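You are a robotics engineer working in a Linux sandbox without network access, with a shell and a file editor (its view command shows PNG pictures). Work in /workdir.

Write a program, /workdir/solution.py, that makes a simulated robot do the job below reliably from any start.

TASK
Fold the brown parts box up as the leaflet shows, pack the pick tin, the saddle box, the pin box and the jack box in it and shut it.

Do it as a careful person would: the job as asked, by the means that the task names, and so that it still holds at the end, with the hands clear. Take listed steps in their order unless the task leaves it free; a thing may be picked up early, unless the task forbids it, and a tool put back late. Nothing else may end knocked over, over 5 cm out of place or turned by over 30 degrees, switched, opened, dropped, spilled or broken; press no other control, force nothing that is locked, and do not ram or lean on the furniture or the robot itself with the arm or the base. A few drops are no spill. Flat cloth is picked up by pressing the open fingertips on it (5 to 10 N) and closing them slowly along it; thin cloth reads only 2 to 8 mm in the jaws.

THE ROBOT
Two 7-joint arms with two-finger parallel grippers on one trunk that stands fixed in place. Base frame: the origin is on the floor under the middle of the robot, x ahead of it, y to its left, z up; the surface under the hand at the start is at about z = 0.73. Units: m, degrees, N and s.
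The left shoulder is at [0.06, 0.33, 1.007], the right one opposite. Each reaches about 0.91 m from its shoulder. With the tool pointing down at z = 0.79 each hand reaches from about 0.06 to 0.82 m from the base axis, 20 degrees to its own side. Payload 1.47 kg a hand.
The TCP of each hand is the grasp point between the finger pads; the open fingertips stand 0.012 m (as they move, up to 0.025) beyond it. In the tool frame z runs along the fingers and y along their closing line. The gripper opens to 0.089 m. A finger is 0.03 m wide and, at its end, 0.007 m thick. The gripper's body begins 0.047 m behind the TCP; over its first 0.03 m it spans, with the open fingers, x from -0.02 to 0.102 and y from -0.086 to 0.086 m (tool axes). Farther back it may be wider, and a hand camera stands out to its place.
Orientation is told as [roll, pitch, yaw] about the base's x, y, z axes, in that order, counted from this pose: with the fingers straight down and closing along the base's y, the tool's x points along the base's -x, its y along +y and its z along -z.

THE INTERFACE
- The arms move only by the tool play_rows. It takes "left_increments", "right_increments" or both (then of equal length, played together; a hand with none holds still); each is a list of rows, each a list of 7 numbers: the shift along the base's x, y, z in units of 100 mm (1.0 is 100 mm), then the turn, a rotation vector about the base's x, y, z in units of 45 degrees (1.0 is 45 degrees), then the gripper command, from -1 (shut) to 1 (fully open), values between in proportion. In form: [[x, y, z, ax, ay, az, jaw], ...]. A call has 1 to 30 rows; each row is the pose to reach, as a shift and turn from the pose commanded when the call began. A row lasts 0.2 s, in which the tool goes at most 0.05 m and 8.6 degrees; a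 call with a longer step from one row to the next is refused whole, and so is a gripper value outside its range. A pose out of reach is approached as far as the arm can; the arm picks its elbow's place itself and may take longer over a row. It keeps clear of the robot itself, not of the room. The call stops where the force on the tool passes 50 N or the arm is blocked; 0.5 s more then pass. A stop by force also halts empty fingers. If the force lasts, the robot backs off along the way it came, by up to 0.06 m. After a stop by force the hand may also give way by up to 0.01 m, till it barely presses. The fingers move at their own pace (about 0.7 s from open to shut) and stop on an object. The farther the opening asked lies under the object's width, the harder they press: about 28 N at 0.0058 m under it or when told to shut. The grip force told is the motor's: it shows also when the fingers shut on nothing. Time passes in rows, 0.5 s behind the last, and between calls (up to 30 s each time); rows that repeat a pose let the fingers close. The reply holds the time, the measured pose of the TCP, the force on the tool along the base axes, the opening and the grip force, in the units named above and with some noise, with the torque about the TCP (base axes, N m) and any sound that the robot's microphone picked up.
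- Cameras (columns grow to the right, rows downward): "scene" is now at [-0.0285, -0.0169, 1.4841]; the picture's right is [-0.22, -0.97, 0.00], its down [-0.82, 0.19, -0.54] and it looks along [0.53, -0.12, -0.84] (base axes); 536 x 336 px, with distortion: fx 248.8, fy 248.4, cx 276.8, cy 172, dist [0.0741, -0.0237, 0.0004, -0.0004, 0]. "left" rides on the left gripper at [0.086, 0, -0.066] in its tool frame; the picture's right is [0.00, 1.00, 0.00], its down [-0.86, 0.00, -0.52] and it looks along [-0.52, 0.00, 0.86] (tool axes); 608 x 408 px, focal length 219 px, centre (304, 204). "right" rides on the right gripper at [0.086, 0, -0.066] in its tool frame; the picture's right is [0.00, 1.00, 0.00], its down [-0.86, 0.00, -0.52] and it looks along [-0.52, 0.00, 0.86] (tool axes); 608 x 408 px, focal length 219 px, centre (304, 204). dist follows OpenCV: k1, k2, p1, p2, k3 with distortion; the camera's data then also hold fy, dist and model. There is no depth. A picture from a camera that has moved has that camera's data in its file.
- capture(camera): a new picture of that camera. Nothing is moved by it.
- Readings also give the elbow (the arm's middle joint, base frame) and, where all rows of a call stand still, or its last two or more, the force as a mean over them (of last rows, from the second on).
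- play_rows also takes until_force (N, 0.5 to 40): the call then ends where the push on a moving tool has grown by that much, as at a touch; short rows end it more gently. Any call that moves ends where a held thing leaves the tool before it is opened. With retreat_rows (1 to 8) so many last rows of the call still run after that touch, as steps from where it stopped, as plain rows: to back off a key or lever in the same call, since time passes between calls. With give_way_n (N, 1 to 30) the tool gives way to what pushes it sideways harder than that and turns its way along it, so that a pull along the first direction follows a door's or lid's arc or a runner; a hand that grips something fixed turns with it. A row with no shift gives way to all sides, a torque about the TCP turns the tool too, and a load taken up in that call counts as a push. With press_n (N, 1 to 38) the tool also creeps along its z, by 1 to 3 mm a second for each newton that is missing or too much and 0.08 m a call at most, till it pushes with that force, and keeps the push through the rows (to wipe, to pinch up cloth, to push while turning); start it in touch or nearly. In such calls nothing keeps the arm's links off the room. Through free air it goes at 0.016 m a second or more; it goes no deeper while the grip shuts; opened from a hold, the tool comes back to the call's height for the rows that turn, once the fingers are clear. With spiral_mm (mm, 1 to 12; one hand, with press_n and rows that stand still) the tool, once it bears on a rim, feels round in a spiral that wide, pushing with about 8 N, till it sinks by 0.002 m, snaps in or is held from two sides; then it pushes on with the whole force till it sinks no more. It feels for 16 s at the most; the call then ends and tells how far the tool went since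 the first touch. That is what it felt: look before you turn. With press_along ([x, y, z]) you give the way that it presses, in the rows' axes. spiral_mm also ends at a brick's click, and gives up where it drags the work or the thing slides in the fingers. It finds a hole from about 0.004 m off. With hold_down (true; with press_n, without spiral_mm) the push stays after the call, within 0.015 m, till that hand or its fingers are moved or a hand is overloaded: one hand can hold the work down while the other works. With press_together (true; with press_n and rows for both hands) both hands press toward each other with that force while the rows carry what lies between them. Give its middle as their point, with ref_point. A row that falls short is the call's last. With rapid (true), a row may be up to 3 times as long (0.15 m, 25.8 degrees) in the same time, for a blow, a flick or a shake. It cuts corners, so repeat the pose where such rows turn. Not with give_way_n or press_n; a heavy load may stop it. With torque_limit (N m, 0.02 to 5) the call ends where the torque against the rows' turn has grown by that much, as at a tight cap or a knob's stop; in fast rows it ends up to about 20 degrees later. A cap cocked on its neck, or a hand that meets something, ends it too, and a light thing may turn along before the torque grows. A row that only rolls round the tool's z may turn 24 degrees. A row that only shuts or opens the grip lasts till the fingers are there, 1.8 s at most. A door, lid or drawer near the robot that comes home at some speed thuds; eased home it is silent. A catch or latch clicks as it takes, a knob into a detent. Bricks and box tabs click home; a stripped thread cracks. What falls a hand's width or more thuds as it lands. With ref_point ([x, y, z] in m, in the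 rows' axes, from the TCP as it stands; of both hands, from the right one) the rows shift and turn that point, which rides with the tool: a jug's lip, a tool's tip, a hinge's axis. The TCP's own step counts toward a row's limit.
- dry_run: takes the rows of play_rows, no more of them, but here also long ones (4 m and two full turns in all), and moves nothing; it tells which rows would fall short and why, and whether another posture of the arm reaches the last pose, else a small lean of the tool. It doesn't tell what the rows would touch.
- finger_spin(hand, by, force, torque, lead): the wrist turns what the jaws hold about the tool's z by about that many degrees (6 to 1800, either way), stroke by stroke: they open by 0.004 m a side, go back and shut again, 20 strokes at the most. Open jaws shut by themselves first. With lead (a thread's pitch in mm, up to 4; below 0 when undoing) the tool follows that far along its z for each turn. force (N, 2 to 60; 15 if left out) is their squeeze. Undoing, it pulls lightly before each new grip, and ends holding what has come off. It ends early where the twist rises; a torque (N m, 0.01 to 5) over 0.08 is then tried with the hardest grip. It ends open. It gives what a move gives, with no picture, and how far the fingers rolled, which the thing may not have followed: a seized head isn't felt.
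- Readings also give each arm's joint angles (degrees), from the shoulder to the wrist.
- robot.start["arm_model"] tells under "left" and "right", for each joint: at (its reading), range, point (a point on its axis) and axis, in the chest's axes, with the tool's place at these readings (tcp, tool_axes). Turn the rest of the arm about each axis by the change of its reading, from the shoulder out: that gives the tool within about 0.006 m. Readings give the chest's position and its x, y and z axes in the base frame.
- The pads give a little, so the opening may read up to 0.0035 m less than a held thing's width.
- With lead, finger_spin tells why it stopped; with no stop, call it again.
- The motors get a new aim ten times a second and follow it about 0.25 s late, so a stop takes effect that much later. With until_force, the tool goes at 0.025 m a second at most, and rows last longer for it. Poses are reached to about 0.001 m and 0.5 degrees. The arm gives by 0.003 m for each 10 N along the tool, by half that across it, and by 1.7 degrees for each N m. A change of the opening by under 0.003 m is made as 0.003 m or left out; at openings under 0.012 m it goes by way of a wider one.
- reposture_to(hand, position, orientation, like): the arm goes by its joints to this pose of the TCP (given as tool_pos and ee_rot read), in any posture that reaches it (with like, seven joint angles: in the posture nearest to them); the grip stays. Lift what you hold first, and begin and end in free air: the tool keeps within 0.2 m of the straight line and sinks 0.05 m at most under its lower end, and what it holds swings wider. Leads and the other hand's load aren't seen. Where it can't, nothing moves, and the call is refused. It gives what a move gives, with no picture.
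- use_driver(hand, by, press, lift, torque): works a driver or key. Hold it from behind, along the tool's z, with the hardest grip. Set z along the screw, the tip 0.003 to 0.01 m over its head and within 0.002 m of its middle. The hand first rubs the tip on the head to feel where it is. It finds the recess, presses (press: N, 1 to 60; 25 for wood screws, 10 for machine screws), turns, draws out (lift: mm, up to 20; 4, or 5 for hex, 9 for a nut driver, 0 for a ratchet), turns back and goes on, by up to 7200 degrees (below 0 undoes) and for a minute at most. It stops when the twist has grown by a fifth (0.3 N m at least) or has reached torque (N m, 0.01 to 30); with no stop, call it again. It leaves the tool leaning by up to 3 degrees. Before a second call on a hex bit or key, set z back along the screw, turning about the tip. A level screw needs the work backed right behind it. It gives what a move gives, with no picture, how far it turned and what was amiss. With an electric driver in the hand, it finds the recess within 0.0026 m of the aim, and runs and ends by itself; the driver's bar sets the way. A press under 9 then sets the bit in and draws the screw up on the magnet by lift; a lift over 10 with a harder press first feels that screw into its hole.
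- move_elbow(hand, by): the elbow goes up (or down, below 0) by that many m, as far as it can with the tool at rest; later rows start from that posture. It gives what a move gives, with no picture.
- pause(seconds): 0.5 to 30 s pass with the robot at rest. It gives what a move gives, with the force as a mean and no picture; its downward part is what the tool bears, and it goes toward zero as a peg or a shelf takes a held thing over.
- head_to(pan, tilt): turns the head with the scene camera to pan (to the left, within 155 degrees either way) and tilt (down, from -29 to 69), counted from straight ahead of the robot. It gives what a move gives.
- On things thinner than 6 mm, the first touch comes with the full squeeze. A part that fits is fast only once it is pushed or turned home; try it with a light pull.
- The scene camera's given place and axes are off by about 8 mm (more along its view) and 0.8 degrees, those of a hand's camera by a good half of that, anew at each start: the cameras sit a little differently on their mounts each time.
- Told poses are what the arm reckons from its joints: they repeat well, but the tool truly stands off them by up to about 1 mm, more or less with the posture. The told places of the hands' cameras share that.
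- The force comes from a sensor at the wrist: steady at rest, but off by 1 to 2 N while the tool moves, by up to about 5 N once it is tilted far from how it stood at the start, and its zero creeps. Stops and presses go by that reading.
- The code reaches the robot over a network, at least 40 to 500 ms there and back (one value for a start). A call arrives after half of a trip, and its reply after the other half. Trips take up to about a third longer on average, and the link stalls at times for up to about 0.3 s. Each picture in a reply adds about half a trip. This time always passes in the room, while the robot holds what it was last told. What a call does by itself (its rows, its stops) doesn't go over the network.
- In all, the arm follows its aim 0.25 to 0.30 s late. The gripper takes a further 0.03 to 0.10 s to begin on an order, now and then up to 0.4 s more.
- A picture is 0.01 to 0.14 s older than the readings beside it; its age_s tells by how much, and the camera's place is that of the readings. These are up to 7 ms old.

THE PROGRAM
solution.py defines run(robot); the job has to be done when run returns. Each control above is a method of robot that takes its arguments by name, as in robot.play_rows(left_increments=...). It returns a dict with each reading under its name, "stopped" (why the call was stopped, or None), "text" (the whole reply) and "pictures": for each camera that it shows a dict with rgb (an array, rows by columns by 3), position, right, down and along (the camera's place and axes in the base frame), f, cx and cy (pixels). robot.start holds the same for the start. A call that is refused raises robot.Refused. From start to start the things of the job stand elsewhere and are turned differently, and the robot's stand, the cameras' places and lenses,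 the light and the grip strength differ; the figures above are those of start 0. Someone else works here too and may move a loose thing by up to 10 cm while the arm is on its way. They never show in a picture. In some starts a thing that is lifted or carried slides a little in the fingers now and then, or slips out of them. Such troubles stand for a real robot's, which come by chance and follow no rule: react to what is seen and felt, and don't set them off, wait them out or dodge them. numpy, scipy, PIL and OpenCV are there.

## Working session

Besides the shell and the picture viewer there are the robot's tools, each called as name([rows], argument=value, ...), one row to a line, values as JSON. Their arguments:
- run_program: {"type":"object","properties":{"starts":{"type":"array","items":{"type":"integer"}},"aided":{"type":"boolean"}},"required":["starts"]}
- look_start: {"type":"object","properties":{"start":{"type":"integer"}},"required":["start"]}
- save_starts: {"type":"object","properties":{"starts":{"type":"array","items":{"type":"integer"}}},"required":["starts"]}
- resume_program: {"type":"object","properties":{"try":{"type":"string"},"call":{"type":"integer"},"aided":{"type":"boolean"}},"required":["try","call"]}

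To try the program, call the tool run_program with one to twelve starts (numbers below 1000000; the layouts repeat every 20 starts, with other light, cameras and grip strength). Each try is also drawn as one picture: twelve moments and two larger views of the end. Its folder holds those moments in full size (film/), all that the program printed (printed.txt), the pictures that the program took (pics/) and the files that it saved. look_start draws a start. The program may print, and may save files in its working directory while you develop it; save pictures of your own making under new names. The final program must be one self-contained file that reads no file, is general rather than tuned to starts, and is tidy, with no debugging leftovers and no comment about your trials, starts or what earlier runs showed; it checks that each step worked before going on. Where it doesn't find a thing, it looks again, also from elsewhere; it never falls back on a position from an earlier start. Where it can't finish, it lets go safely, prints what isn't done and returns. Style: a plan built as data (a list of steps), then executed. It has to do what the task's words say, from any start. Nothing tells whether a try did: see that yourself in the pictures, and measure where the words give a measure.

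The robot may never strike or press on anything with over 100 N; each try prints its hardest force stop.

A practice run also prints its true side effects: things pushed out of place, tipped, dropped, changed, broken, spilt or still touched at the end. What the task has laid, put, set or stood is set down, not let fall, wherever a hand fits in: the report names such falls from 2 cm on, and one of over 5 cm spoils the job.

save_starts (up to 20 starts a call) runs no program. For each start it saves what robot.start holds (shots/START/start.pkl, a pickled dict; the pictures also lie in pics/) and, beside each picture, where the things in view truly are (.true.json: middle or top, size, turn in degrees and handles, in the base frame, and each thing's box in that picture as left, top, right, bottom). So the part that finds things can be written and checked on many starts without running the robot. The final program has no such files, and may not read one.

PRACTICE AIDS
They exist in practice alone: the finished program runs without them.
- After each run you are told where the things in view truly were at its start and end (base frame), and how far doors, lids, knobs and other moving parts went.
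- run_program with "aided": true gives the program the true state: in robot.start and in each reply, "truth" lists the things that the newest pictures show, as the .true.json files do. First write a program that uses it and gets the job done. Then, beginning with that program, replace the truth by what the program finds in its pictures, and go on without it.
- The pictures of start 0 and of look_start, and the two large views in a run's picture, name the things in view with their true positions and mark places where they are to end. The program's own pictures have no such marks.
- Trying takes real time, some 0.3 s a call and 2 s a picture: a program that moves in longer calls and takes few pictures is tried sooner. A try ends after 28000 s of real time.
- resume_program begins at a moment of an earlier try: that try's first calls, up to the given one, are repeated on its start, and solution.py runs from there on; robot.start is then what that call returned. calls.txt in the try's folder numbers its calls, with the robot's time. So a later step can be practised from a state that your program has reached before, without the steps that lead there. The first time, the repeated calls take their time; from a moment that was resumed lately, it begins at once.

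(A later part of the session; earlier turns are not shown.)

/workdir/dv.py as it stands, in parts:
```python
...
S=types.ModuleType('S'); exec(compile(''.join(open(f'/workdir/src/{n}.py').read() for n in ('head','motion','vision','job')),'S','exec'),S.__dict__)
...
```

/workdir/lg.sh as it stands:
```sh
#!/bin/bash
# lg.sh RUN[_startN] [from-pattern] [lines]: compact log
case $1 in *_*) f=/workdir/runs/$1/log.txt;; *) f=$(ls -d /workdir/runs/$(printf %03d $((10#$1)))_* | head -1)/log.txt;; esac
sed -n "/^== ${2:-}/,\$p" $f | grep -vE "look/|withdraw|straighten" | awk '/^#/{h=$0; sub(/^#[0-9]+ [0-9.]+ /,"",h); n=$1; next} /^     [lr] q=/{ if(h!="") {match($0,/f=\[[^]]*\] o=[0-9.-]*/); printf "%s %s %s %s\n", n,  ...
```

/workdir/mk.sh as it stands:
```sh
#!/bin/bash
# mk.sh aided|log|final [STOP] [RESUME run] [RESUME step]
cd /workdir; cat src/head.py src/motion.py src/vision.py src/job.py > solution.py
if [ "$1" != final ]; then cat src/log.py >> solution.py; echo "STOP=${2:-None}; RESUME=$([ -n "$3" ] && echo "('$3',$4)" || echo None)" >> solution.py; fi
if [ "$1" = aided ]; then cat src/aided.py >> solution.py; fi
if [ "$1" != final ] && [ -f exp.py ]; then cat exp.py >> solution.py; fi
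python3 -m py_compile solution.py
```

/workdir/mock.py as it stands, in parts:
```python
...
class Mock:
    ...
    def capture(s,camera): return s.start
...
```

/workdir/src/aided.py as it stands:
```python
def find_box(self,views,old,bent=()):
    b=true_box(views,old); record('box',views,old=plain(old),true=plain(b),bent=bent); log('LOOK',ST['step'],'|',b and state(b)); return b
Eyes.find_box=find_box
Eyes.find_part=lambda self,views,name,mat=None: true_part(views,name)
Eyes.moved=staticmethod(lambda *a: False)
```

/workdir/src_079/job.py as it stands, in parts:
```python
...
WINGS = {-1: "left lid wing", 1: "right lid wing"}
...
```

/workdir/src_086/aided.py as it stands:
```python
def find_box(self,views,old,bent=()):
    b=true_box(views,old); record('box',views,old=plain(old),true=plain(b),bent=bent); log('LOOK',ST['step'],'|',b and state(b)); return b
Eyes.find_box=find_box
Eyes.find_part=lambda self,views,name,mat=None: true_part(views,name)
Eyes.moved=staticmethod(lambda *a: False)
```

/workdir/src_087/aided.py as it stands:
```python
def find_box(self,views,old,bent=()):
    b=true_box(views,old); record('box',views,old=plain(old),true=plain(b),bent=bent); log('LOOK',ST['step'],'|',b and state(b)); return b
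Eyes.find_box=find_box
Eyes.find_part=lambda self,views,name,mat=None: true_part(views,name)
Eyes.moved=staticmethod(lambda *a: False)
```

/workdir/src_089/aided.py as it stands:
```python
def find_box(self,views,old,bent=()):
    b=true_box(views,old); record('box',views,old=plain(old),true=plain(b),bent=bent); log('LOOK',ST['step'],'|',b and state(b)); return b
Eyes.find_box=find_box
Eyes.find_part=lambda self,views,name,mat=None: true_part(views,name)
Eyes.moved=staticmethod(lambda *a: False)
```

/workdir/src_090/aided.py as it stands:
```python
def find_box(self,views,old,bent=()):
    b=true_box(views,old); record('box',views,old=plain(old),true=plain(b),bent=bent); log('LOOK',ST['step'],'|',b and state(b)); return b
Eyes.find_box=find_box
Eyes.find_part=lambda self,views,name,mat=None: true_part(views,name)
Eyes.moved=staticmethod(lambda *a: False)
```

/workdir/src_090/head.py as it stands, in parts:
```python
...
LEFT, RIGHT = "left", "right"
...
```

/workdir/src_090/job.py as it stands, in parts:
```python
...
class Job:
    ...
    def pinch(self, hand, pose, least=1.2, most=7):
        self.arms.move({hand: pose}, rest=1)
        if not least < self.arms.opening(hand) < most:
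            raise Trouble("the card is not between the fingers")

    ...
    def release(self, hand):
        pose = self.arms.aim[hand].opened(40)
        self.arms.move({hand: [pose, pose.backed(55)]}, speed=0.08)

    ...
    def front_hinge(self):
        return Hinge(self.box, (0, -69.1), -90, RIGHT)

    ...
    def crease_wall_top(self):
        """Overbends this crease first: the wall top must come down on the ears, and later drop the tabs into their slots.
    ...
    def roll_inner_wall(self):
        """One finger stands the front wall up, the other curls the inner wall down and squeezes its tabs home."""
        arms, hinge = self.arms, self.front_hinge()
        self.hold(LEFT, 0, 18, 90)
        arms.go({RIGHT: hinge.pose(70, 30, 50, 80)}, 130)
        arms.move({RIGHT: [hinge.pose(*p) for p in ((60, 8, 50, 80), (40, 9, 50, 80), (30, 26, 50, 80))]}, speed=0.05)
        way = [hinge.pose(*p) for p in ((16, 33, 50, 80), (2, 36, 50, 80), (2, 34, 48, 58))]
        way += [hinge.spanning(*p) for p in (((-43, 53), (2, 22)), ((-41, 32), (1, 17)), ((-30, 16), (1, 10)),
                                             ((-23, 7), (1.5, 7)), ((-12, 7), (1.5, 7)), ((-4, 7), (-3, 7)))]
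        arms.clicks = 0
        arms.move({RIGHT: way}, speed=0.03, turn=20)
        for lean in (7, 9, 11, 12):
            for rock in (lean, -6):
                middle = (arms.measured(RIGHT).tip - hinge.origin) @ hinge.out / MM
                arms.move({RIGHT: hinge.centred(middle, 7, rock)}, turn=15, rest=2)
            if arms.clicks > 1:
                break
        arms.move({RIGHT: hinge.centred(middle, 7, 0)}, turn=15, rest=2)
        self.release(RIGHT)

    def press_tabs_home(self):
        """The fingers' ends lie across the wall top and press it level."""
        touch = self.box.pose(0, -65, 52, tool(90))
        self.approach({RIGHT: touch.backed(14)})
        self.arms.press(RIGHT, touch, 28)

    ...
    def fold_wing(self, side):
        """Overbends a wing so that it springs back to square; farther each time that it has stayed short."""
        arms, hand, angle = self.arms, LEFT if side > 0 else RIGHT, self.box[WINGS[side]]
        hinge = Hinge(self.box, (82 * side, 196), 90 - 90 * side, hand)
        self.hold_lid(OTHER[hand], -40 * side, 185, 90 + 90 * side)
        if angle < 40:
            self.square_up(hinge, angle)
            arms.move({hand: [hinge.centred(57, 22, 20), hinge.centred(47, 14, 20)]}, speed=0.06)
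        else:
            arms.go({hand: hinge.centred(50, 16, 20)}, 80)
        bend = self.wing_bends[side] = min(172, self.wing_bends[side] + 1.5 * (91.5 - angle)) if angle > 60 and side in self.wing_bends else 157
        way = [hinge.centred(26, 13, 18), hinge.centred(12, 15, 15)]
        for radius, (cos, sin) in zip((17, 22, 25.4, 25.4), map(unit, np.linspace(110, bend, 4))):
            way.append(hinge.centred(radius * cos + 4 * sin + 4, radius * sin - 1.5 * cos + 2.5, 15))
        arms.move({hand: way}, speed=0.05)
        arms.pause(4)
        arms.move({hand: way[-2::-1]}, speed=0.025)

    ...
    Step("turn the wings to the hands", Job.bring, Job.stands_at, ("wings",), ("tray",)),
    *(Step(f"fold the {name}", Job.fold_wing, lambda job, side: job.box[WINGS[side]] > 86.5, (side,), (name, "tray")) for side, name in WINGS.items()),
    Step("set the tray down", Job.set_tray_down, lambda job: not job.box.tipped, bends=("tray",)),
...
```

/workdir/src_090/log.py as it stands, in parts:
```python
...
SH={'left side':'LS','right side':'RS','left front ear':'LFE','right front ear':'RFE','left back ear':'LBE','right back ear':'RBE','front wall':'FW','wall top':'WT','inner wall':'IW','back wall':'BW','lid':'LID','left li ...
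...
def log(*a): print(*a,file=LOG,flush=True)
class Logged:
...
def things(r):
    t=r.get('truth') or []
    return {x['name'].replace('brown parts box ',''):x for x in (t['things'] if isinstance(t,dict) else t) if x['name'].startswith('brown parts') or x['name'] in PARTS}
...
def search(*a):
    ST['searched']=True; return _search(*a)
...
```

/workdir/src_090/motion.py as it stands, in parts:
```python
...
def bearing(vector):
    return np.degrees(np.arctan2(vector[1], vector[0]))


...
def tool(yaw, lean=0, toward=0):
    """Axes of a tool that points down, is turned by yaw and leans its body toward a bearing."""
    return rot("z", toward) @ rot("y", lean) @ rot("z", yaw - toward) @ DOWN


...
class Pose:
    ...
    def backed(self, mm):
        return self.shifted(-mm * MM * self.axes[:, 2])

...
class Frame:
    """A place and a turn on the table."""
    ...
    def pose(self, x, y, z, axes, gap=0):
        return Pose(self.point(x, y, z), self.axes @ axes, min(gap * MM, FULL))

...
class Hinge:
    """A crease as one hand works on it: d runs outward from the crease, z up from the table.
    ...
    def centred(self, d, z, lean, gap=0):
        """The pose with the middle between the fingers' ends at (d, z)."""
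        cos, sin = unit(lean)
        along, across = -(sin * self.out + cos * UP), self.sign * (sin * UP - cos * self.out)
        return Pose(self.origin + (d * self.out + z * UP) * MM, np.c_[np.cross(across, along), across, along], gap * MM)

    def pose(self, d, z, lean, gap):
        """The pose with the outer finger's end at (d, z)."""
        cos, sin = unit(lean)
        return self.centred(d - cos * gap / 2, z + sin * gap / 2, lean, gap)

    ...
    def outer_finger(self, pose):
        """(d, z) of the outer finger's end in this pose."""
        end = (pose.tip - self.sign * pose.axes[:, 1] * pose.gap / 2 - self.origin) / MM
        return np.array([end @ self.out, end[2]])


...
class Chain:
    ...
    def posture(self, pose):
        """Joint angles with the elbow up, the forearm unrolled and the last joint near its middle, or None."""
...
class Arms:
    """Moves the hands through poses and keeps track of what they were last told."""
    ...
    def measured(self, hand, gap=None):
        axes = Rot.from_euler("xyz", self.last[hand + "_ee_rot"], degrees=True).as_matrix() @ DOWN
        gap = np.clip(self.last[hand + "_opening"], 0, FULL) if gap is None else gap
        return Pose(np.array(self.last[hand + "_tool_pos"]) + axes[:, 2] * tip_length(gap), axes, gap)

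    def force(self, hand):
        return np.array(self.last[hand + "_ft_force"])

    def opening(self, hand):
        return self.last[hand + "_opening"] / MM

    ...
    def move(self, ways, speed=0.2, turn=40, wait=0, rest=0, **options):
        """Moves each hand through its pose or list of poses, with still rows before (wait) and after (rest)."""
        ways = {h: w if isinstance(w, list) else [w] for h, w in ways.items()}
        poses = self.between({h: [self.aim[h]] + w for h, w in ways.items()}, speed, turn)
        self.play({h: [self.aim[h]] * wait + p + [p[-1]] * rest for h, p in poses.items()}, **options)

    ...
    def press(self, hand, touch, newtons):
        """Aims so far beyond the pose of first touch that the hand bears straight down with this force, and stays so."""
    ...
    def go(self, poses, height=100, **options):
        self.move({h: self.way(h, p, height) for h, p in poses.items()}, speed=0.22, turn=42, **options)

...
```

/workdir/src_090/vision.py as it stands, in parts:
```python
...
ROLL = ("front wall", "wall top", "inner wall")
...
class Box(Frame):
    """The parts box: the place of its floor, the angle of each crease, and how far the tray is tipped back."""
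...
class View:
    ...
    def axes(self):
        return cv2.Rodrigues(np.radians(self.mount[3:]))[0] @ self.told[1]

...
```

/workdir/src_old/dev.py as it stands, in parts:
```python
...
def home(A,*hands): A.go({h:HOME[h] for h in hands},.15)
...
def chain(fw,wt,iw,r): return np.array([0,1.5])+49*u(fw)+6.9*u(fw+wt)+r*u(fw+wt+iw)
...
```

```bash
cd /workdir && python3 - <<'E'
p='src/job.py'; s=open(p).read()
s=s.replace('''        """One finger stands the front wall up, the other curls the inner wall down and squeezes its tabs home."""''',
'''        """One finger stands the front wall up, the other curls the inner wall down and squeezes its tabs home.

        If they are not heard to click, the left hand presses the wall top down before the right one lets go.
        """''')
s=s.replace('''        arms.move({RIGHT: hinge.centred(middle, 7, 0)}, turn=15, rest=2)
        self.release(RIGHT)
''','''        arms.move({RIGHT: hinge.centred(middle, 7, 0)}, turn=15, rest=2)
        if arms.clicks < 2:
            touch = self.box.pose(-58, -69.1 - middle, 57, tool(270, 35, 180))
            arms.go({LEFT: touch.backed(14)}, 80)
            arms.press(LEFT, touch, 28)
            arms.move({LEFT: touch.backed(50)}, speed=0.08)
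        self.release(RIGHT)
''')
s=s.replace('''min(172, self.wing_bends[side] + 1.5 * (91.5 - angle)) if angle > 60 and side in self.wing_bends else 157''','''min(175, self.wing_bends[side] + 1.3 * (93 - angle)) if angle > 60 and side in self.wing_bends else 163''')
s=s.replace('job.box[WINGS[side]] > 86.5','job.box[WINGS[side]] > 88.5')
open(p,'w').write(s)
E
./mk.sh log 15 091_start109 13
```

```text
(no output)
```

resume_program(try="090_start109", call=259, aided=true)

```text
start 109: the program ran to its end; ended at 789 s after 108 calls; force stops 0; side effects: parts box front is still touched; parts box inner is still touched; picture: runs/093_start109/film.png
truly, at the start (base frame, m): brown parts box middle [0.461, 0.208, 0.732], turned 53.0 degrees; pick tin middle [0.43, -0.11, 0.738], turned -93.0 degrees; brown parts box inside top [0.46, 0.209, 0.733], turned 53.0 degrees; saddle box middle [0.522, -0.253, 0.738], turned -178.0 degrees; pin box middle [0.74, 0.011, 0.738], turned 177.0 degrees; jack box middle [0.548, -0.08, 0.739], turned -140.0 degrees; brown parts box front wall middle [0.536, 0.151, 0.732], turned to -0.0 degrees (shut 90.0, open 0.0); brown parts box wall top middle [0.558, 0.134, 0.732], turned to 0.0 degrees (shut 90.0, open 0.0); brown parts box inner wall middle [0.58, 0.118, 0.732], turned to 0.0 degrees (shut 90.0, open 0.0); brown parts box right front ear middle [0.604, 0.239, 0.732], turned to -0.0 degrees (shut 90.0, open 0.0); brown parts box right side middle [0.528, 0.296, 0.732], turned to -0.0 degrees (shut 90.0, open 0.0); brown parts box left front ear middle [0.47, 0.062, 0.732], turned to -0.0 degrees (shut 90.0, open 0.0); brown parts box left side middle [0.394, 0.119, 0.732], turned to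 -0.0 degrees (shut 90.0, open 0.0); brown parts box back wall middle [0.386, 0.264, 0.732], turned to -0.1 degrees (shut 90.0, open 0.0); brown parts box right back ear middle [0.453, 0.352, 0.732], turned to -0.0 degrees (shut 90.0, open 0.0); brown parts box left back ear middle [0.32, 0.175, 0.732], turned to -0.0 degrees (shut 90.0, open 0.0)
truly, at the end (base frame, m): brown parts box middle [0.55, -0.177, 1.051], turned 0.0 degrees; pick tin middle [0.375, -0.35, 0.738], turned -90.0 degrees; brown parts box inside top [0.55, -0.176, 1.053], turned 0.0 degrees; saddle box middle [0.475, -0.349, 0.738], turned 180.0 degrees; pin box middle [0.374, -0.449, 0.738], turned -90.0 degrees; jack box middle [0.465, -0.438, 0.739], turned -90.0 degrees; brown parts box inner wall middle [0.55, -0.245, 1.055], turned to 116.8 degrees (shut 90.0, open 0.0); brown parts box front wall middle [0.55, -0.25, 1.05], turned to 90.4 degrees (shut 90.0, open 0.0); brown parts box wall top middle [0.55, -0.256, 1.076], turned to 62.9 degrees (shut 90.0, open 0.0); brown parts box right front ear middle [0.608, -0.247, 1.052], turned to 89.8 degrees (shut 90.0, open 0.0); brown parts box left side middle [0.463, -0.186, 1.075], turned to 88.2 degrees (shut 90.0, open 0.0); brown parts box right side middle [0.637, -0.185, 1.073], turned to 88.2 degrees (shut 90.0, open 0.0); brown parts box left back ear middle [0.49, -0.121, 1.099], turned to 82.5 degrees (shut 90.0, open 0.0); brown parts box right back ear middle [0.61, -0.12, 1.098], turned to 82.2 degrees (shut 90.0, open 0.0); brown parts box back wall middle [0.55, -0.089, 1.083], turned to -0.9 degrees (shut 90.0, open 0.0); brown parts box lid flap middle [0.551, 0.075, 1.138], turned to -1.0 degrees (shut 90.0, open 0.0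)
truly, parts that move: brown parts box front wall turns from 90 (shut) to 0 (open) degrees: -0 at the start, -0 to 90.5 on the way, 90.4 at the end; brown parts box wall top turns from 90 (shut) to 0 (open) degrees: 0 at the start, 0 to 64.4 on the way, 62.9 at the end; brown parts box inner wall turns from 90 (shut) to 0 (open) degrees: 0 at the start, 0 to 118.6 on the way, 116.8 at the end; brown parts box right front ear turns from 90 (shut) to 0 (open) degrees: -0 at the start, -0 to 90 on the way, 89.8 at the end; brown parts box right side turns from 90 (shut) to 0 (open) degrees: -0 at the start, -0 to 90.1 on the way, 88.2 at the end; brown parts box left front ear turns from 90 (shut) to 0 (open) degrees: -0 at the start, -0 to 90 on the way, 89.8 at the end; brown parts box left side turns from 90 (shut) to 0 (open) degrees: -0 at the start, -0 to 90.1 on the way, 88.2 at the end; brown parts box back wall turns from 90 (shut) to 0 (open) degrees: -0.1 at the start, -1 to 0.9 on the way, -0.9 at the end
roll the inner wall into its slots: left hand out of reach, approached as far as the arm can
roll the inner wall into its slots: the box is not in sight
roll the inner wall into its slots: the box is not in sight
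roll the inner wall into its slots: left hand out of reach, approached as far as the arm can
roll the inner wall into its slots: the box is not in sight
roll the inner wall into its slots: the box is not in sight
FAILED roll the inner wall into its slots
sim 789 calls 368
```

```bash
cd /workdir && ./lg.sh 093_start109 "roll the inner" 75 | grep -v hold/ | tail -42; grep -A2 "roll_inner_wall/press" runs/093_start109/log.txt | head -8
```

```text
     T WT=61 IW=118 [444, 22, 732, 0.0, 0]
#283 roll_inner_wall    r f=[1.6, -4.9, 0.9] o=9.1
#284 roll_inner_wall/go    l f=[-0.4, 0.7, -0.5] o=0.0
#285 let_go    r f=[2.2, -1.4, -1.5] o=25.5
     T FW=88 WT=56 IW=102 [443, 15, 770, 0.0, 9]
#286 let_go    l f=[1.3, -0.3, -0.3] o=0.0
     T FW=90 WT=63 IW=116 BW=-1 [512, -111, 960, 0.0, 20]
LOOK roll the inner wall into its slots | None
#294 look    l f=[1.2, -0.1, -0.3] o=0.0
LOOK roll the inner wall into its slots | None
#298 look    l f=[1.0, -0.2, -0.2] o=0.0
LOOK roll the inner wall into its slots | None
LOOK roll the inner wall into its slots | None
#307 look    l f=[1.1, -0.3, -0.2] o=0.0
LOOK roll the inner wall into its slots | None
#311 look    l f=[1.1, -0.2, -0.3] o=0.0
LOOK roll the inner wall into its slots | None
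     HEARD ['heard: thud'] play_rows
     T LS=87 RS=87 RFE=85 FW=52 WT=39 IW=70 [521, -43, 731, 2.0, 0]
     T LFE=85 [521, -43, 731, 2.0, 0]
LOOK roll the inner wall into its slots | (521,-44,3) LS=89 RS=87 FW=50 WT=95 s0.91 SEARCH | err -0.0,-0.5,0.4 WT=39+56 IW=70-69
#328 roll_inner_wall/go    r f=[0.3, -0.3, 0.3] o=80.6
#329 roll_inner_wall    r f=[0.4, 0.0, 0.0] o=80.6
#330 roll_inner_wall    r f=[0.7, -3.9, 4.7] o=9.5
     T LFE=90 RFE=90 FW=90 WT=62 IW=118 [522, -44, 731, 2.0, 0]
#331 roll_inner_wall    r f=[-0.2, -0.5, 6.1] o=12.9
     T WT=60 IW=116 [522, -44, 731, 2.0, 0]
#332 roll_inner_wall    r f=[2.4, -7.2, 2.5] o=11.8
     T WT=62 IW=118 [522, -44, 731, 2.0, 0]
#333 roll_inner_wall    r f=[2.3, 3.4, 1.2] o=14.1
     T WT=59 IW=116 [522, -44, 731, 2.0, 0]
#334 roll_inner_wall    r f=[1.7, -7.6, 2.4] o=11.0
     T WT=61 IW=118 [522, -44, 732, 2.0, 0]
#335 roll_inner_wall    r f=[4.2, 5.2, 0.0] o=15.6
     T WT=57 IW=116 [522, -44, 731, 2.0, 0]
#336 roll_inner_wall    r f=[1.7, -8.9, 3.9] o=11.0
     T WT=61 IW=118 [522, -44, 732, 2.0, 0]
#337 roll_inner_wall    r f=[2.8, 4.8, 0.6] o=16.0
     T WT=57 IW=115 [522, -44, 731, 2.0, 0]
#338 roll_inner_wall    r f=[0.8, -8.0, 1.3] o=11.0
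     T WT=61 IW=118 [522, -44, 732, 2.0, 0]
#339 roll_inner_wall    r f=[2.4, -4.1, 0.6] o=9.5
```

```bash
cd /workdir && grep -A3 -E "^#(270|283|284|285) " runs/093_start109/log.txt | cut -c1-420; cat > t22.py <<'E'
from dv import *
st=pickle.load(open('shots/9/start.pkl','rb'))
class Rb: start=st
A=S.Arms(Rb); box=S.Frame(.444,.022,0)
for yaw,lean,tw in ((270,18,90),(270,35,180),(270,35,160),(270,35,135),(90,35,180),(90,35,160),(90,35,135),(270,35,110),(90,35,110)):
    p=box.pose(-58,-65,57,S.tool(yaw,lean,tw)); print(yaw,lean,tw,A.chain['left'].posture(p))
print(np.degrees(A.chain['left'].limits).T)
E
python3 t22.py
```

```text
#270 531.0 roll_inner_wall/hold/press   
     l q=[19, 20, 16, 135, 32, 18, 92] p=[443.8, 45.9, 759.9] f=[-1.0, 0.2, 23.2] o=0.0 
#271 532.1 roll_inner_wall/hold/press   
     l q=[19, 20, 16, 135, 32, 17, 92] p=[443.8, 45.9, 759.9] f=[0.1, 0.0, 24.3] o=0.0 
--
#283 560.7 roll_inner_wall   
     r q=[60, 24, -23, 126, 15, 33, 26] p=[442.5, -43.2, 761.2] f=[1.6, -4.9, 0.9] o=9.1 
#284 562.4 roll_inner_wall/go   
     l q=[28, 5, 12, 142, 11, 18, 119] p=[416.9, 25.6, 832.1] f=[-0.4, 0.7, -0.5] o=0.0 {'left hand out of reach, approached as far as the arm can': 'row 5 (row 5: the arm would meet the other arm; short by 0.014 m and 5.0 degrees)'}
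#285 565.1 let_go   
     r q=[61, 17, -25, 126, 11, 40, 29] p=[442.2, -40.6, 811.7] f=[2.2, -1.4, -1.5] o=25.5 
     T FW=88 WT=56 IW=102 [443, 15, 770, 0.0, 9]
#286 566.9 let_go   
270 18 90 [ 43.   12.7   3.4 134.1  30.9  23.  108.8]
270 35 180 [  61.4   13.5   -4.7  134.6  -69.8   29.6 -151.2]
270 35 160 [  52.8   11.5   -3.8  137.8  -92.2   15.6 -132.8]
270 35 135 [ 54.   13.8  -0.7 152.1  12.8 -21.1 129.9]
90 35 180 [ 61.7  13.5  -5.1 134.7 -69.7  29.5  28.8]
90 35 160 [ 53.   11.5  -4.  137.8 -92.2  15.5  47.2]
90 35 135 [ 55.9  13.8  -3.2 152.2  10.8 -21.  -48.2]
270 35 110 [ 49.7  11.8   1.9 137.  103.1  10.4  41.2]
90 35 110 [ 24.1  19.2   5.1 140.5 -71.9 -21.8  14.2]
[[-175. -116. -175.   -3. -175.  -95. -175.]
 [ 175.  118.  175.  181.  175.  178.  175.]]
```

```bash
cd /workdir && cat > t23.py <<'E'
import glob,pickle,re,os,sys,numpy as np
for n in sys.argv[1:]:
  for d in sorted(glob.glob(f'runs/{n}_*')):
    L=open(d+'/log.txt').read()
    m=re.search(r'== crease the wall top.*?(?=\n== |\Z)',L,re.S)
    if not m: continue
    pre=L[:m.start()]; 
    def last(k,t): 
        x=re.findall(rf'  T [^\n]*?\b{k}=(-?\d+)',t); return x[-1] if x else '0'
    s=m.group(0); calls=re.split(r'\n(?=#)',s); seq=[]; t=pre
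    err=re.findall(r'LOOK.*?\| \((-?\d+),(-?\d+),.*?err (\S+)',pre)[-1]
    for c in calls:
        t+='\n'+c
        if re.match(r'#\d+ [\d.]+ crease_wall_top(  |/pinch|/release)',c):
            f=eval(re.search(r'r q=.* f=(\[.*?\])',c).group(1)); p=eval(re.search(r'r q=.* p=(\[.*?\])',c).group(1)); y=re.findall(r'  T [^\n]*\[\d+, (-?\d+),',t)[-1]
            seq.append(f"{last('FW',t)}/{last('WT',t)}/{last('IW',t)} f{f[1]:.0f},{f[2]:.0f} y{y};")
    print(os.path.basename(d)[:3]+'_'+os.path.basename(d)[9:].ljust(4),err[1],err[2].split(',')[1],s.count("'press_n'"),'|',' '.join(seq))
E
python3 t23.py 086 087 089 091; ./mk.sh log 13 091_start109 11
```

```text
086_22   22 0.3 3 | 12/26/8 f4,1 y21; 10/36/8 f8,3 y21; 3/90/8 f-4,7 y21; 3/56/1 f2,1 y22; 6/51/1 f0,-0 y22;
086_24   24 -0.3 3 | 15/22/11 f6,4 y23; 13/34/6 f9,6 y23; 2/92/6 f-6,8 y23; 2/58/0 f-4,2 y23; 6/52/0 f-0,0 y23;
086_26   21 -0.4 3 | 11/30/10 f5,3 y22; 7/33/10 f4,3 y22; 2/90/7 f-2,6 y22; 2/57/1 f3,2 y22; 6/51/1 f1,0 y22;
086_28   23 0.2 3 | 14/26/8 f4,2 y22; 12/36/4 f8,6 y22; 3/92/4 f-5,7 y22; 3/57/0 f-4,2 y22; 4/52/0 f-1,0 y22;
086_29   21 -0.1 3 | 14/26/8 f3,1 y20; 12/36/5 f8,5 y20; 2/92/5 f-5,6 y20; 2/57/1 f-3,1 y21; 2/52/1 f-0,0 y21;
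086_30   24 0.1 3 | 14/27/10 f4,3 y23; 9/32/10 f5,4 y23; 1/93/6 f-3,4 y23; 2/59/-0 f-5,2 y23; 5/53/-0 f-0,0 y23;
086_34   22 0.2 3 | 12/31/8 f2,4 y22; 10/36/8 f8,4 y22; 2/92/8 f-5,7 y22; 2/58/0 f-4,1 y22; 5/52/0 f-0,0 y22;
086_35   20 -0.1 3 | 14/26/8 f4,2 y20; 12/36/5 f8,5 y20; 3/91/5 f-4,5 y19; 3/57/0 f-3,2 y20; 5/51/0 f0,0 y20;
086_36   22 0.5 2 | 12/26/9 f2,1 y22; 10/38/5 f6,4 y21; 3/90/7 f-2,5 y21; 3/56/1 f-2,0 y22; 3/50/1 f-1,1 y22;
086_37   22 1.0 3 | 14/28/8 f5,2 y20; 12/36/4 f7,7 y20; 2/93/4 f-6,6 y20; 2/59/-0 f-5,1 y21; 4/53/-0 f0,-0 y21;
086_38   25 2.1 3 | 14/27/9 f6,3 y22; 13/35/5 f8,7 y22; -0/95/5 f-6,6 y22; -0/60/0 f-6,2 y23; 4/54/0 f0,0 y23;
086_45   23 1.0 2 | 12/28/9 f4,0 y22; 9/40/4 f5,2 y22; 2/92/6 f-5,6 y22; 2/58/1 f-4,0 y23; 2/52/1 f-0,-0 y23;
087_39   20 -0.2 1 | 12/29/10 f3,0 y20; 8/33/10 f4,1 y20; 3/89/8 f-0,4 y20; 3/57/2 f2,-0 y20; 3/51/2 f-0,0 y20;
087_42   21 -0.5 2 | 13/26/8 f4,2 y22; 10/36/8 f8,4 y22; 4/90/8 f-4,8 y22; 4/56/1 f2,2 y22; 5/50/1 f0,-0 y22;
087_44   20 -1.0 2 | 13/28/10 f3,2 y20; 10/32/10 f4,4 y20; 3/91/6 f-3,5 y20; 3/57/1 f-3,2 y20; 5/51/1 f-1,0 y20;
087_48   24 -0.3 2 | 13/28/7 f4,1 y24; 10/39/4 f8,5 y24; 3/91/6 f-4,6 y23; 3/56/1 f-3,1 y24; 3/52/1 f0,0 y24;
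087_49   22 -0.1 2 | 13/27/8 f5,2 y22; 10/39/5 f6,5 y22; 3/91/5 f-4,6 y22; 3/57/1 f-3,3 y22; 5/51/1 f0,1 y22;
087_50   22 0.0 2 | 14/26/7 f5,1 y21; 12/36/6 f8,5 y21; 3/91/6 f-4,6 y21; 3/58/0 f-4,1 y22; 5/51/0 f1,0 y22;
087_54   23 0.4 2 | 12/28/8 f5,2 y22; 11/38/4 f9,6 y22; 2/92/4 f-3,5 y21; 2/58/0 f-5,2 y22; 4/52/0 f0,0 y22;
087_58   23 0.8 2 | 12/30/8 f5,2 y22; 12/38/4 f9,6 y22; 1/93/6 f-4,5 y22; 2/58/0 f-2,2 y22; 4/53/0 f1,0 y22;
089_60   20 -0.1 2 | 12/27/8 f4,1 y20; 7/40/6 f6,3 y20; 3/90/6 f-3,7 y20; 3/56/2 f1,1 y20; 5/51/2 f1,-0 y20;
089_61   19 -0.7 2 | 13/28/9 f5,1 y20; 8/32/11 f4,2 y20; 4/89/7 f-0,5 y20; 4/56/2 f4,1 y20; 5/51/2 f-0,-0 y20;
089_62   20 0.2 2 | 13/29/9 f4,2 y20; 8/33/10 f4,2 y20; 0/93/6 f-3,3 y20; 0/59/-0 f-4,1 y20; 4/53/-0 f-0,-0 y20;
089_63   21 -0.4 2 | 12/31/8 f5,2 y21; 10/35/8 f8,3 y21; -0/95/5 f-4,5 y21; 2/59/-0 f-4,2 y21; 4/54/-0 f0,-0 y21;
089_65   20 -0.1 2 | 12/27/9 f3,1 y19; 12/39/3 f7,5 y19; 3/91/6 f-4,7 y19; 3/58/0 f-4,0 y20; 5/52/0 f-0,-0 y20;
089_66   20 -0.5 1 | 12/28/7 f3,0 y20; 8/40/5 f6,3 y20; 2/91/7 f-2,5 y20; 2/58/1 f-2,0 y21; 2/52/1 f0,0 y21;
091_104  22 -0.7 2 | 11/32/6 f4,1 y23; 8/36/6 f5,4 y23; 2/92/6 f-2,6 y23; 2/58/1 f-3,1 y23; 3/52/1 f1,0 y23;
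091_109  19 -1.1 3 | 12/28/10 f5,5 y19; 10/36/6 f10,4 y19; 3/90/6 f-2,6 y19; 3/56/1 f2,2 y19; 9/50/1 f0,0 y19;
```

resume_program(try="090_start109", call=226, aided=true)

```text
start 109: the program ran to its end; ended at 548 s after 47 calls; force stops 0; side effects: none; picture: runs/094_start109/film.png
truly, at the start (base frame, m): brown parts box middle [0.461, 0.208, 0.732], turned 53.0 degrees; pick tin middle [0.43, -0.11, 0.738], turned -93.0 degrees; brown parts box inside top [0.46, 0.209, 0.733], turned 53.0 degrees; saddle box middle [0.522, -0.253, 0.738], turned -178.0 degrees; pin box middle [0.74, 0.011, 0.738], turned 177.0 degrees; jack box middle [0.548, -0.08, 0.739], turned -140.0 degrees; brown parts box front wall middle [0.536, 0.151, 0.732], turned to -0.0 degrees (shut 90.0, open 0.0); brown parts box wall top middle [0.558, 0.134, 0.732], turned to 0.0 degrees (shut 90.0, open 0.0); brown parts box inner wall middle [0.58, 0.118, 0.732], turned to 0.0 degrees (shut 90.0, open 0.0); brown parts box right front ear middle [0.604, 0.239, 0.732], turned to -0.0 degrees (shut 90.0, open 0.0); brown parts box right side middle [0.528, 0.296, 0.732], turned to -0.0 degrees (shut 90.0, open 0.0); brown parts box left front ear middle [0.47, 0.062, 0.732], turned to -0.0 degrees (shut 90.0, open 0.0); brown parts box left side middle [0.394, 0.119, 0.732], turned to -0.0 degrees (shut 90.0, open 0.0); brown parts box back wall middle [0.386, 0.264, 0.732], turned to -0.1 degrees (shut 90.0, open 0.0); brown parts box right back ear middle [0.453, 0.352, 0.732], turned to -0.0 degrees (shut 90.0, open 0.0); brown parts box left back ear middle [0.32, 0.175, 0.732], turned to -0.0 degrees (shut 90.0, open 0.0)
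truly, at the end (base frame, m): brown parts box middle [0.436, 0.058, 0.731], turned 0.0 degrees; pick tin middle [0.375, -0.35, 0.738], turned -90.0 degrees; brown parts box inside top [0.436, 0.059, 0.733], turned 0.0 degrees; saddle box middle [0.475, -0.349, 0.738], turned 180.0 degrees; pin box middle [0.374, -0.449, 0.738], turned -90.0 degrees; jack box middle [0.465, -0.438, 0.739], turned -90.0 degrees; brown parts box inner wall middle [0.436, -0.061, 0.785], turned to 0.4 degrees (shut 90.0, open 0.0); brown parts box wall top middle [0.436, -0.056, 0.758], turned to 50.5 degrees (shut 90.0, open 0.0); brown parts box right front ear middle [0.5, -0.016, 0.761], turned to 74.5 degrees (shut 90.0, open 0.0); brown parts box lid flap middle [0.437, 0.324, 0.732], turned to 0.0 degrees (shut 90.0, open 0.0); brown parts box right lid wing middle [0.537, 0.242, 0.732], turned to 0.2 degrees (shut 90.0, open 0.0); brown parts box front wall middle [0.436, -0.033, 0.743], turned to 27.8 degrees (shut 90.0, open 0.0); brown parts box lid middle [0.437, 0.24, 0.732], turned to -0.1 degrees (shut 90.0, open 0.0); brown parts box left front ear middle [0.372, -0.015, 0.761], turned to 75.5 degrees (shut 90.0, open 0.0); brown parts box right back ear middle [0.501, 0.126, 0.761], turned to 83.0 degrees (shut 90.0, open 0.0); brown parts box right side middle [0.528, 0.057, 0.756], turned to 77.9 degrees (shut 90.0, open 0.0)
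truly, parts that move: brown parts box front wall turns from 90 (shut) to 0 (open) degrees: -0 at the start, -0 to 58.7 on the way, 27.8 at the end; brown parts box wall top turns from 90 (shut) to 0 (open) degrees: 0 at the start, 0 to 89.7 on the way, 50.5 at the end; brown parts box inner wall turns from 90 (shut) to 0 (open) degrees: 0 at the start, -1.6 to 11.4 on the way, 0.4 at the end; brown parts box right front ear turns from 90 (shut) to 0 (open) degrees: -0 at the start, -27.8 to 134.2 on the way, 74.5 at the end; brown parts box right side turns from 90 (shut) to 0 (open) degrees: -0 at the start, -0 to 148.4 on the way, 77.9 at the end; brown parts box left front ear turns from 90 (shut) to 0 (open) degrees: -0 at the start, -27.8 to 135.4 on the way, 75.5 at the end; brown parts box left side turns from 90 (shut) to 0 (open) degrees: -0 at the start, -0 to 148.3 on the way, 78.7 at the end; brown parts box back wall turns from 90 (shut) to 0 (open) degrees: -0.1 at the start, -0.2 to 2.6 on the way, 0 at the end
sim 547 calls 253
```

```bash
cd /workdir && cat > exp.py <<'E'
def run(robot):
    r=robot.capture(camera='scene'); r2=robot.capture(camera='left'); T={**things(r),**things(r2)}
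    print({SH[k]:T[k]['now'] for k in SH if k in T}, T.get('brown parts box',{}).get('centre'), {k:T[k]['pivot'] for k in ('front wall','wall top') if k in T})
    print({k:v for k,v in r.items() if k.startswith(('left_','right_')) and 'joint' not in k})
E
./mk.sh log
```

```text
(no output)
```

resume_program(try="090_start109", call=233, aided=true)

```text
start 109: the program ran to its end; ended at 471 s after 2 calls; force stops 0; side effects: parts box is still touched; parts box roll is still touched; parts box inner is still touched; picture: runs/095_start109/film.png
truly, at the start (base frame, m): brown parts box middle [0.461, 0.208, 0.732], turned 53.0 degrees; pick tin middle [0.43, -0.11, 0.738], turned -93.0 degrees; brown parts box inside top [0.46, 0.209, 0.733], turned 53.0 degrees; saddle box middle [0.522, -0.253, 0.738], turned -178.0 degrees; pin box middle [0.74, 0.011, 0.738], turned 177.0 degrees; jack box middle [0.548, -0.08, 0.739], turned -140.0 degrees; brown parts box front wall middle [0.536, 0.151, 0.732], turned to -0.0 degrees (shut 90.0, open 0.0); brown parts box wall top middle [0.558, 0.134, 0.732], turned to 0.0 degrees (shut 90.0, open 0.0); brown parts box inner wall middle [0.58, 0.118, 0.732], turned to 0.0 degrees (shut 90.0, open 0.0); brown parts box right front ear middle [0.604, 0.239, 0.732], turned to -0.0 degrees (shut 90.0, open 0.0); brown parts box right side middle [0.528, 0.296, 0.732], turned to -0.0 degrees (shut 90.0, open 0.0); brown parts box left front ear middle [0.47, 0.062, 0.732], turned to -0.0 degrees (shut 90.0, open 0.0); brown parts box left side middle [0.394, 0.119, 0.732], turned to -0.0 degrees (shut 90.0, open 0.0); brown parts box back wall middle [0.386, 0.264, 0.732], turned to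 -0.1 degrees (shut 90.0, open 0.0); brown parts box right back ear middle [0.453, 0.352, 0.732], turned to -0.0 degrees (shut 90.0, open 0.0); brown parts box left back ear middle [0.32, 0.175, 0.732], turned to -0.0 degrees (shut 90.0, open 0.0)
truly, at the end (base frame, m): brown parts box middle [0.448, 0.02, 0.731], turned 0.0 degrees; pick tin middle [0.375, -0.35, 0.738], turned -90.0 degrees; brown parts box inside top [0.448, 0.022, 0.733], turned 0.0 degrees; saddle box middle [0.475, -0.349, 0.738], turned 180.0 degrees; pin box middle [0.374, -0.449, 0.738], turned -90.0 degrees; jack box middle [0.465, -0.438, 0.739], turned -90.0 degrees; brown parts box inner wall middle [0.447, -0.096, 0.764], turned to 22.7 degrees (shut 90.0, open 0.0); brown parts box wall top middle [0.447, -0.099, 0.736], turned to 74.3 degrees (shut 90.0, open 0.0); brown parts box front wall middle [0.447, -0.074, 0.732], turned to 1.7 degrees (shut 90.0, open 0.0); brown parts box left front ear middle [0.386, -0.053, 0.759], turned to 75.6 degrees (shut 90.0, open 0.0); brown parts box right front ear middle [0.509, -0.054, 0.76], turned to 74.5 degrees (shut 90.0, open 0.0); brown parts box back wall middle [0.448, 0.114, 0.731], turned to 0.2 degrees (shut 90.0, open 0.0); brown parts box left back ear middle [0.386, 0.089, 0.759], turned to 83.6 degrees (shut 90.0, open 0.0); brown parts box right back ear middle [0.51, 0.089, 0.759], turned to 83.2 degrees (shut 90.0, open 0.0); brown parts box right side middle [0.537, 0.02, 0.756], turned to 82.4 degrees (shut 90.0, open 0.0); brown parts box left side middle [0.358, 0.02, 0.756], turned to 83.2 degrees (shut 90.0, open 0.0)
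truly, parts that move: brown parts box front wall turns from 90 (shut) to 0 (open) degrees: -0 at the start, -0 to 33.4 on the way, 1.7 at the end; brown parts box wall top turns from 90 (shut) to 0 (open) degrees: 0 at the start, 0 to 74.3 on the way, 74.3 at the end; brown parts box inner wall turns from 90 (shut) to 0 (open) degrees: 0 at the start, 0 to 23.1 on the way, 22.7 at the end; brown parts box right front ear turns from 90 (shut) to 0 (open) degrees: -0 at the start, -0 to 74.6 on the way, 74.5 at the end; brown parts box right side turns from 90 (shut) to 0 (open) degrees: -0 at the start, -0 to 82.4 on the way, 82.4 at the end; brown parts box left front ear turns from 90 (shut) to 0 (open) degrees: -0 at the start, -0 to 75.6 on the way, 75.6 at the end; brown parts box left side turns from 90 (shut) to 0 (open) degrees: -0 at the start, -0 to 83.2 on the way, 83.2 at the end; brown parts box back wall turns from 90 (shut) to 0 (open) degrees: -0.1 at the start, -0.1 to 0.2 on the way, 0.2 at the end
{'LS': 83.2, 'RS': 82.4, 'LFE': 75.6, 'RFE': 74.5, 'LBE': 83.6, 'RBE': 83.2, 'FW': 1.7, 'WT': 74.2, 'IW': 22.7, 'BW': 0.2} [0.448, 0.02, 0.731] {'front wall': [0.447, -0.049, 0.731], 'wall top': [0.447, -0.098, 0.733]}
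{}
```

```bash
cd /workdir && cat > exp.py <<'E'
D=float(open('/workdir/v/D').read())
def run(robot):
    robot=Logged(robot); job=Job(robot); arms=job.arms
    p=arms.measured(RIGHT); yaw=bearing(p.axes[:,0]); h0=Hinge(Frame(0,0,yaw),(0,-69.1),-90,RIGHT); q=h0.pose(97,5,38,30)
    job.box=Box(*(p.tip-q.tip)[:2],yaw,{}); print(job.box.origin*1e3,yaw); hinge=job.front_hinge()
    def show(t):
        T=things(robot.capture(camera='left')); T.update(things(robot.capture(camera='scene')))
        print(t,[T[k]['now'] for k in ROLL if k in T],T.get('wall top',{}).get('pivot'),arms.force(RIGHT),arms.opening(RIGHT),np.round(hinge.outer_finger(arms.measured(RIGHT)),1))
    arms.move({RIGHT: [hinge.pose(d, 4.5, 38, gap) for d, gap in ((75, 40), (60, 40), (51, 34), (50, 20), (50, 8))]}, speed=0.03); show('wedge')
    job.pinch(RIGHT, hinge.centred(50.5, 4.5, 36), most=15); show('pinch')
    arms.move({RIGHT: [hinge.centred(49.5, 3.5, 15), hinge.centred(48.5, 3.5, -10)]}, turn=20, carrying=True); show('bend')
    for d in (47.5,46.5,45.5,44.5,43.5,42.5):
        arms.move({RIGHT: hinge.centred(d, 3.5, -10)},rest=2); show(d)
E
echo 0 > v/D; ./mk.sh log
```

```text
(no output)
```

resume_program(try="090_start109", call=229, aided=true)

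```text
start 109: the program ran to its end; ended at 478 s after 27 calls; force stops 0; side effects: parts box is still touched; parts box roll is still touched; parts box inner is still touched; picture: runs/096_start109/film.png
truly, at the start (base frame, m): brown parts box middle [0.461, 0.208, 0.732], turned 53.0 degrees; pick tin middle [0.43, -0.11, 0.738], turned -93.0 degrees; brown parts box inside top [0.46, 0.209, 0.733], turned 53.0 degrees; saddle box middle [0.522, -0.253, 0.738], turned -178.0 degrees; pin box middle [0.74, 0.011, 0.738], turned 177.0 degrees; jack box middle [0.548, -0.08, 0.739], turned -140.0 degrees; brown parts box front wall middle [0.536, 0.151, 0.732], turned to -0.0 degrees (shut 90.0, open 0.0); brown parts box wall top middle [0.558, 0.134, 0.732], turned to 0.0 degrees (shut 90.0, open 0.0); brown parts box inner wall middle [0.58, 0.118, 0.732], turned to 0.0 degrees (shut 90.0, open 0.0); brown parts box right front ear middle [0.604, 0.239, 0.732], turned to -0.0 degrees (shut 90.0, open 0.0); brown parts box right side middle [0.528, 0.296, 0.732], turned to -0.0 degrees (shut 90.0, open 0.0); brown parts box left front ear middle [0.47, 0.062, 0.732], turned to -0.0 degrees (shut 90.0, open 0.0); brown parts box left side middle [0.394, 0.119, 0.732], turned to -0.0 degrees (shut 90.0, open 0.0); brown parts box back wall middle [0.386, 0.264, 0.732], turned to -0.1 degrees (shut 90.0, open 0.0); brown parts box right back ear middle [0.453, 0.352, 0.732], turned to -0.0 degrees (shut 90.0, open 0.0); brown parts box left back ear middle [0.32, 0.175, 0.732], turned to -0.0 degrees (shut 90.0, open 0.0)
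truly, at the end (base frame, m): brown parts box middle [0.448, 0.02, 0.731], turned 0.0 degrees; pick tin middle [0.375, -0.35, 0.738], turned -90.0 degrees; brown parts box inside top [0.448, 0.022, 0.733], turned 0.0 degrees; saddle box middle [0.475, -0.349, 0.738], turned 180.0 degrees; pin box middle [0.374, -0.449, 0.738], turned -90.0 degrees; jack box middle [0.465, -0.438, 0.739], turned -90.0 degrees; brown parts box inner wall middle [0.448, -0.096, 0.762], turned to 27.8 degrees (shut 90.0, open 0.0); brown parts box wall top middle [0.448, -0.099, 0.735], turned to 71.9 degrees (shut 90.0, open 0.0); brown parts box front wall middle [0.448, -0.074, 0.731], turned to -0.0 degrees (shut 90.0, open 0.0); brown parts box left front ear middle [0.386, -0.053, 0.759], turned to 75.6 degrees (shut 90.0, open 0.0); brown parts box right front ear middle [0.509, -0.053, 0.76], turned to 74.5 degrees (shut 90.0, open 0.0); brown parts box back wall middle [0.448, 0.114, 0.731], turned to 0.2 degrees (shut 90.0, open 0.0); brown parts box left back ear middle [0.386, 0.089, 0.759], turned to 83.5 degrees (shut 90.0, open 0.0); brown parts box right back ear middle [0.511, 0.089, 0.759], turned to 83.2 degrees (shut 90.0, open 0.0); brown parts box right side middle [0.538, 0.02, 0.756], turned to 82.4 degrees (shut 90.0, open 0.0); brown parts box left side middle [0.358, 0.02, 0.756], turned to 83.2 degrees (shut 90.0, open 0.0)
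truly, parts that move: brown parts box front wall turns from 90 (shut) to 0 (open) degrees: -0 at the start, -0 to 33.4 on the way, -0 at the end; brown parts box wall top turns from 90 (shut) to 0 (open) degrees: 0 at the start, 0 to 71.9 on the way, 71.9 at the end; brown parts box inner wall turns from 90 (shut) to 0 (open) degrees: 0 at the start, 0 to 31.1 on the way, 27.8 at the end; brown parts box right front ear turns from 90 (shut) to 0 (open) degrees: -0 at the start, -0 to 74.6 on the way, 74.5 at the end; brown parts box right side turns from 90 (shut) to 0 (open) degrees: -0 at the start, -0 to 82.4 on the way, 82.4 at the end; brown parts box left front ear turns from 90 (shut) to 0 (open) degrees: -0 at the start, -0 to 75.6 on the way, 75.6 at the end; brown parts box left side turns from 90 (shut) to 0 (open) degrees: -0 at the start, -0 to 83.2 on the way, 83.2 at the end; brown parts box back wall turns from 90 (shut) to 0 (open) degrees: -0.1 at the start, -0.1 to 0.2 on the way, 0.2 at the end
[446.1  13.1 730. ] 0.30000000000001387
wedge [11.1, 19.9, 10.2] [0.447, -0.096, 0.741] [1.3 5.3 1.6] 10.3 [46.9  4.9]
pinch [4.5, 28.5, 19.2] [0.447, -0.097, 0.735] [1.2 9.5 3.2] 4.6 [45.6  4.2]
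bend [0.7, 67.2, 31.0] [0.447, -0.098, 0.732] [-2.6  5.3  3.9] 4.6 [46.3  5.2]
47.5 [0.7, 67.5, 30.8] [0.447, -0.098, 0.732] [-2.3  3.6  3.9] 4.6 [46.3  5.3]
46.5 [0.7, 67.8, 30.6] [0.447, -0.098, 0.732] [-2.4  3.3  3.6] 4.6 [46.3  5.3]
45.5 [0.7, 68.4, 30.1] [0.447, -0.098, 0.732] [-0.7  2.5  3.3] 4.199999999999999 [46.   5.3]
44.5 [0.7, 69.2, 29.5] [0.447, -0.098, 0.732] [-1.1  1.1  3.7] 4.199999999999999 [46.   5.3]
43.5 [0.4, 70.3, 28.8] [0.448, -0.098, 0.732] [-0.8 -0.4  3.8] 4.199999999999999 [45.9  5.1]
42.5 [-0.0, 71.8, 27.8] [0.448, -0.098, 0.731] [-1.2 -1.5  4.3] 4.199999999999999 [45.8  4.7]
```

```bash
cd /workdir && ./lg.sh 094_start109 "crease the wall" 60 | grep -v hold/ | head -40; cat > exp.py <<'E'
def run(robot):
    print({k:v for k,v in robot.start.items() if k.startswith(('left_','right_')) and 'joint' not in k})
    r=robot.capture(camera='scene'); r2=robot.capture(camera='left'); T={**things(r),**things(r2)}
    print({SH[k]:T[k]['now'] for k in SH if k in T}, T.get('brown parts box',{}).get('centre'), {k:T[k]['pivot'] for k in ('front wall','wall top') if k in T})
E
./mk.sh log
```

```text
== crease the wall top (after call 212)
#219 crease_wall_top/go    r f=[0.9, 0.1, 0.1] o=30.0
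#220 crease_wall_top/slip_under    r f=[0.0, -0.2, 0.2] o=30.0
     T FW=10 [445, 54, 731, 0.0, 0]
#221 crease_wall_top/slip_under    r f=[0.4, -0.2, 0.2] o=30.0
#222 crease_wall_top    r f=[-1.1, 6.8, 4.0] o=7.2
     T FW=15 WT=29 IW=6 [445, 54, 731, 0.0, 0]
#223 crease_wall_top/pinch    r f=[-0.3, 7.7, 4.9] o=7.2
     T FW=11 WT=35 [445, 54, 731, 0.0, 0]
#224 crease_wall_top    r f=[-1.8, -2.6, 6.3] o=3.0
     T FW=3 WT=90 [445, 53, 731, 0.0, 0]
#225 <module>/crease_wall_top/pause ['seconds']   l f=[0.2, 0.0, 25.2] o=0.0
#226 crease_wall_top    r f=[0.9, 0.5, 1.3] o=3.0
     T WT=56 IW=2 [445, 54, 731, 0.0, 0]
#227 crease_wall_top/release    r f=[0.4, 0.0, -0.4] o=39.9
     T FW=8 WT=50 [445, 54, 731, 0.0, 0]
LOOK crease the wall top | (441,54,1) WT=52 s0.98 | err -0.0,-1.4,0.4 
== raise the front wall (after call 233)
#241 raise_front_wall/grab/approach/go    r f=[0.3, -0.2, -0.1] o=36.1
#243 raise_front_wall/grab    r f=[0.2, 0.1, -0.1] o=36.1
#244 raise_front_wall/grab/pinch    r f=[1.0, 1.3, 0.1] o=3.0
#245 raise_front_wall    r f=[1.7, -1.8, -3.1] o=3.0
     T LS=79 RS=78 LFE=81 RFE=81 FW=59 WT=42 IW=-1 [441, 55, 731, 0.0, 0]
#246 raise_front_wall    r f=[1.5, 0.1, -1.0] o=3.0
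     T LFE=76 RFE=75 FW=39 WT=53 [441, 55, 731, 0.0, 0]
#247 raise_front_wall/release    r f=[0.3, 0.0, 0.3] o=39.9
     T FW=29 WT=51 [441, 55, 731, 0.0, 0]
LOOK raise the front wall | (436,56,0) RS=79 FW=27 s0.97 | err -0.3,-1.6,0.3 LS=79+7
```

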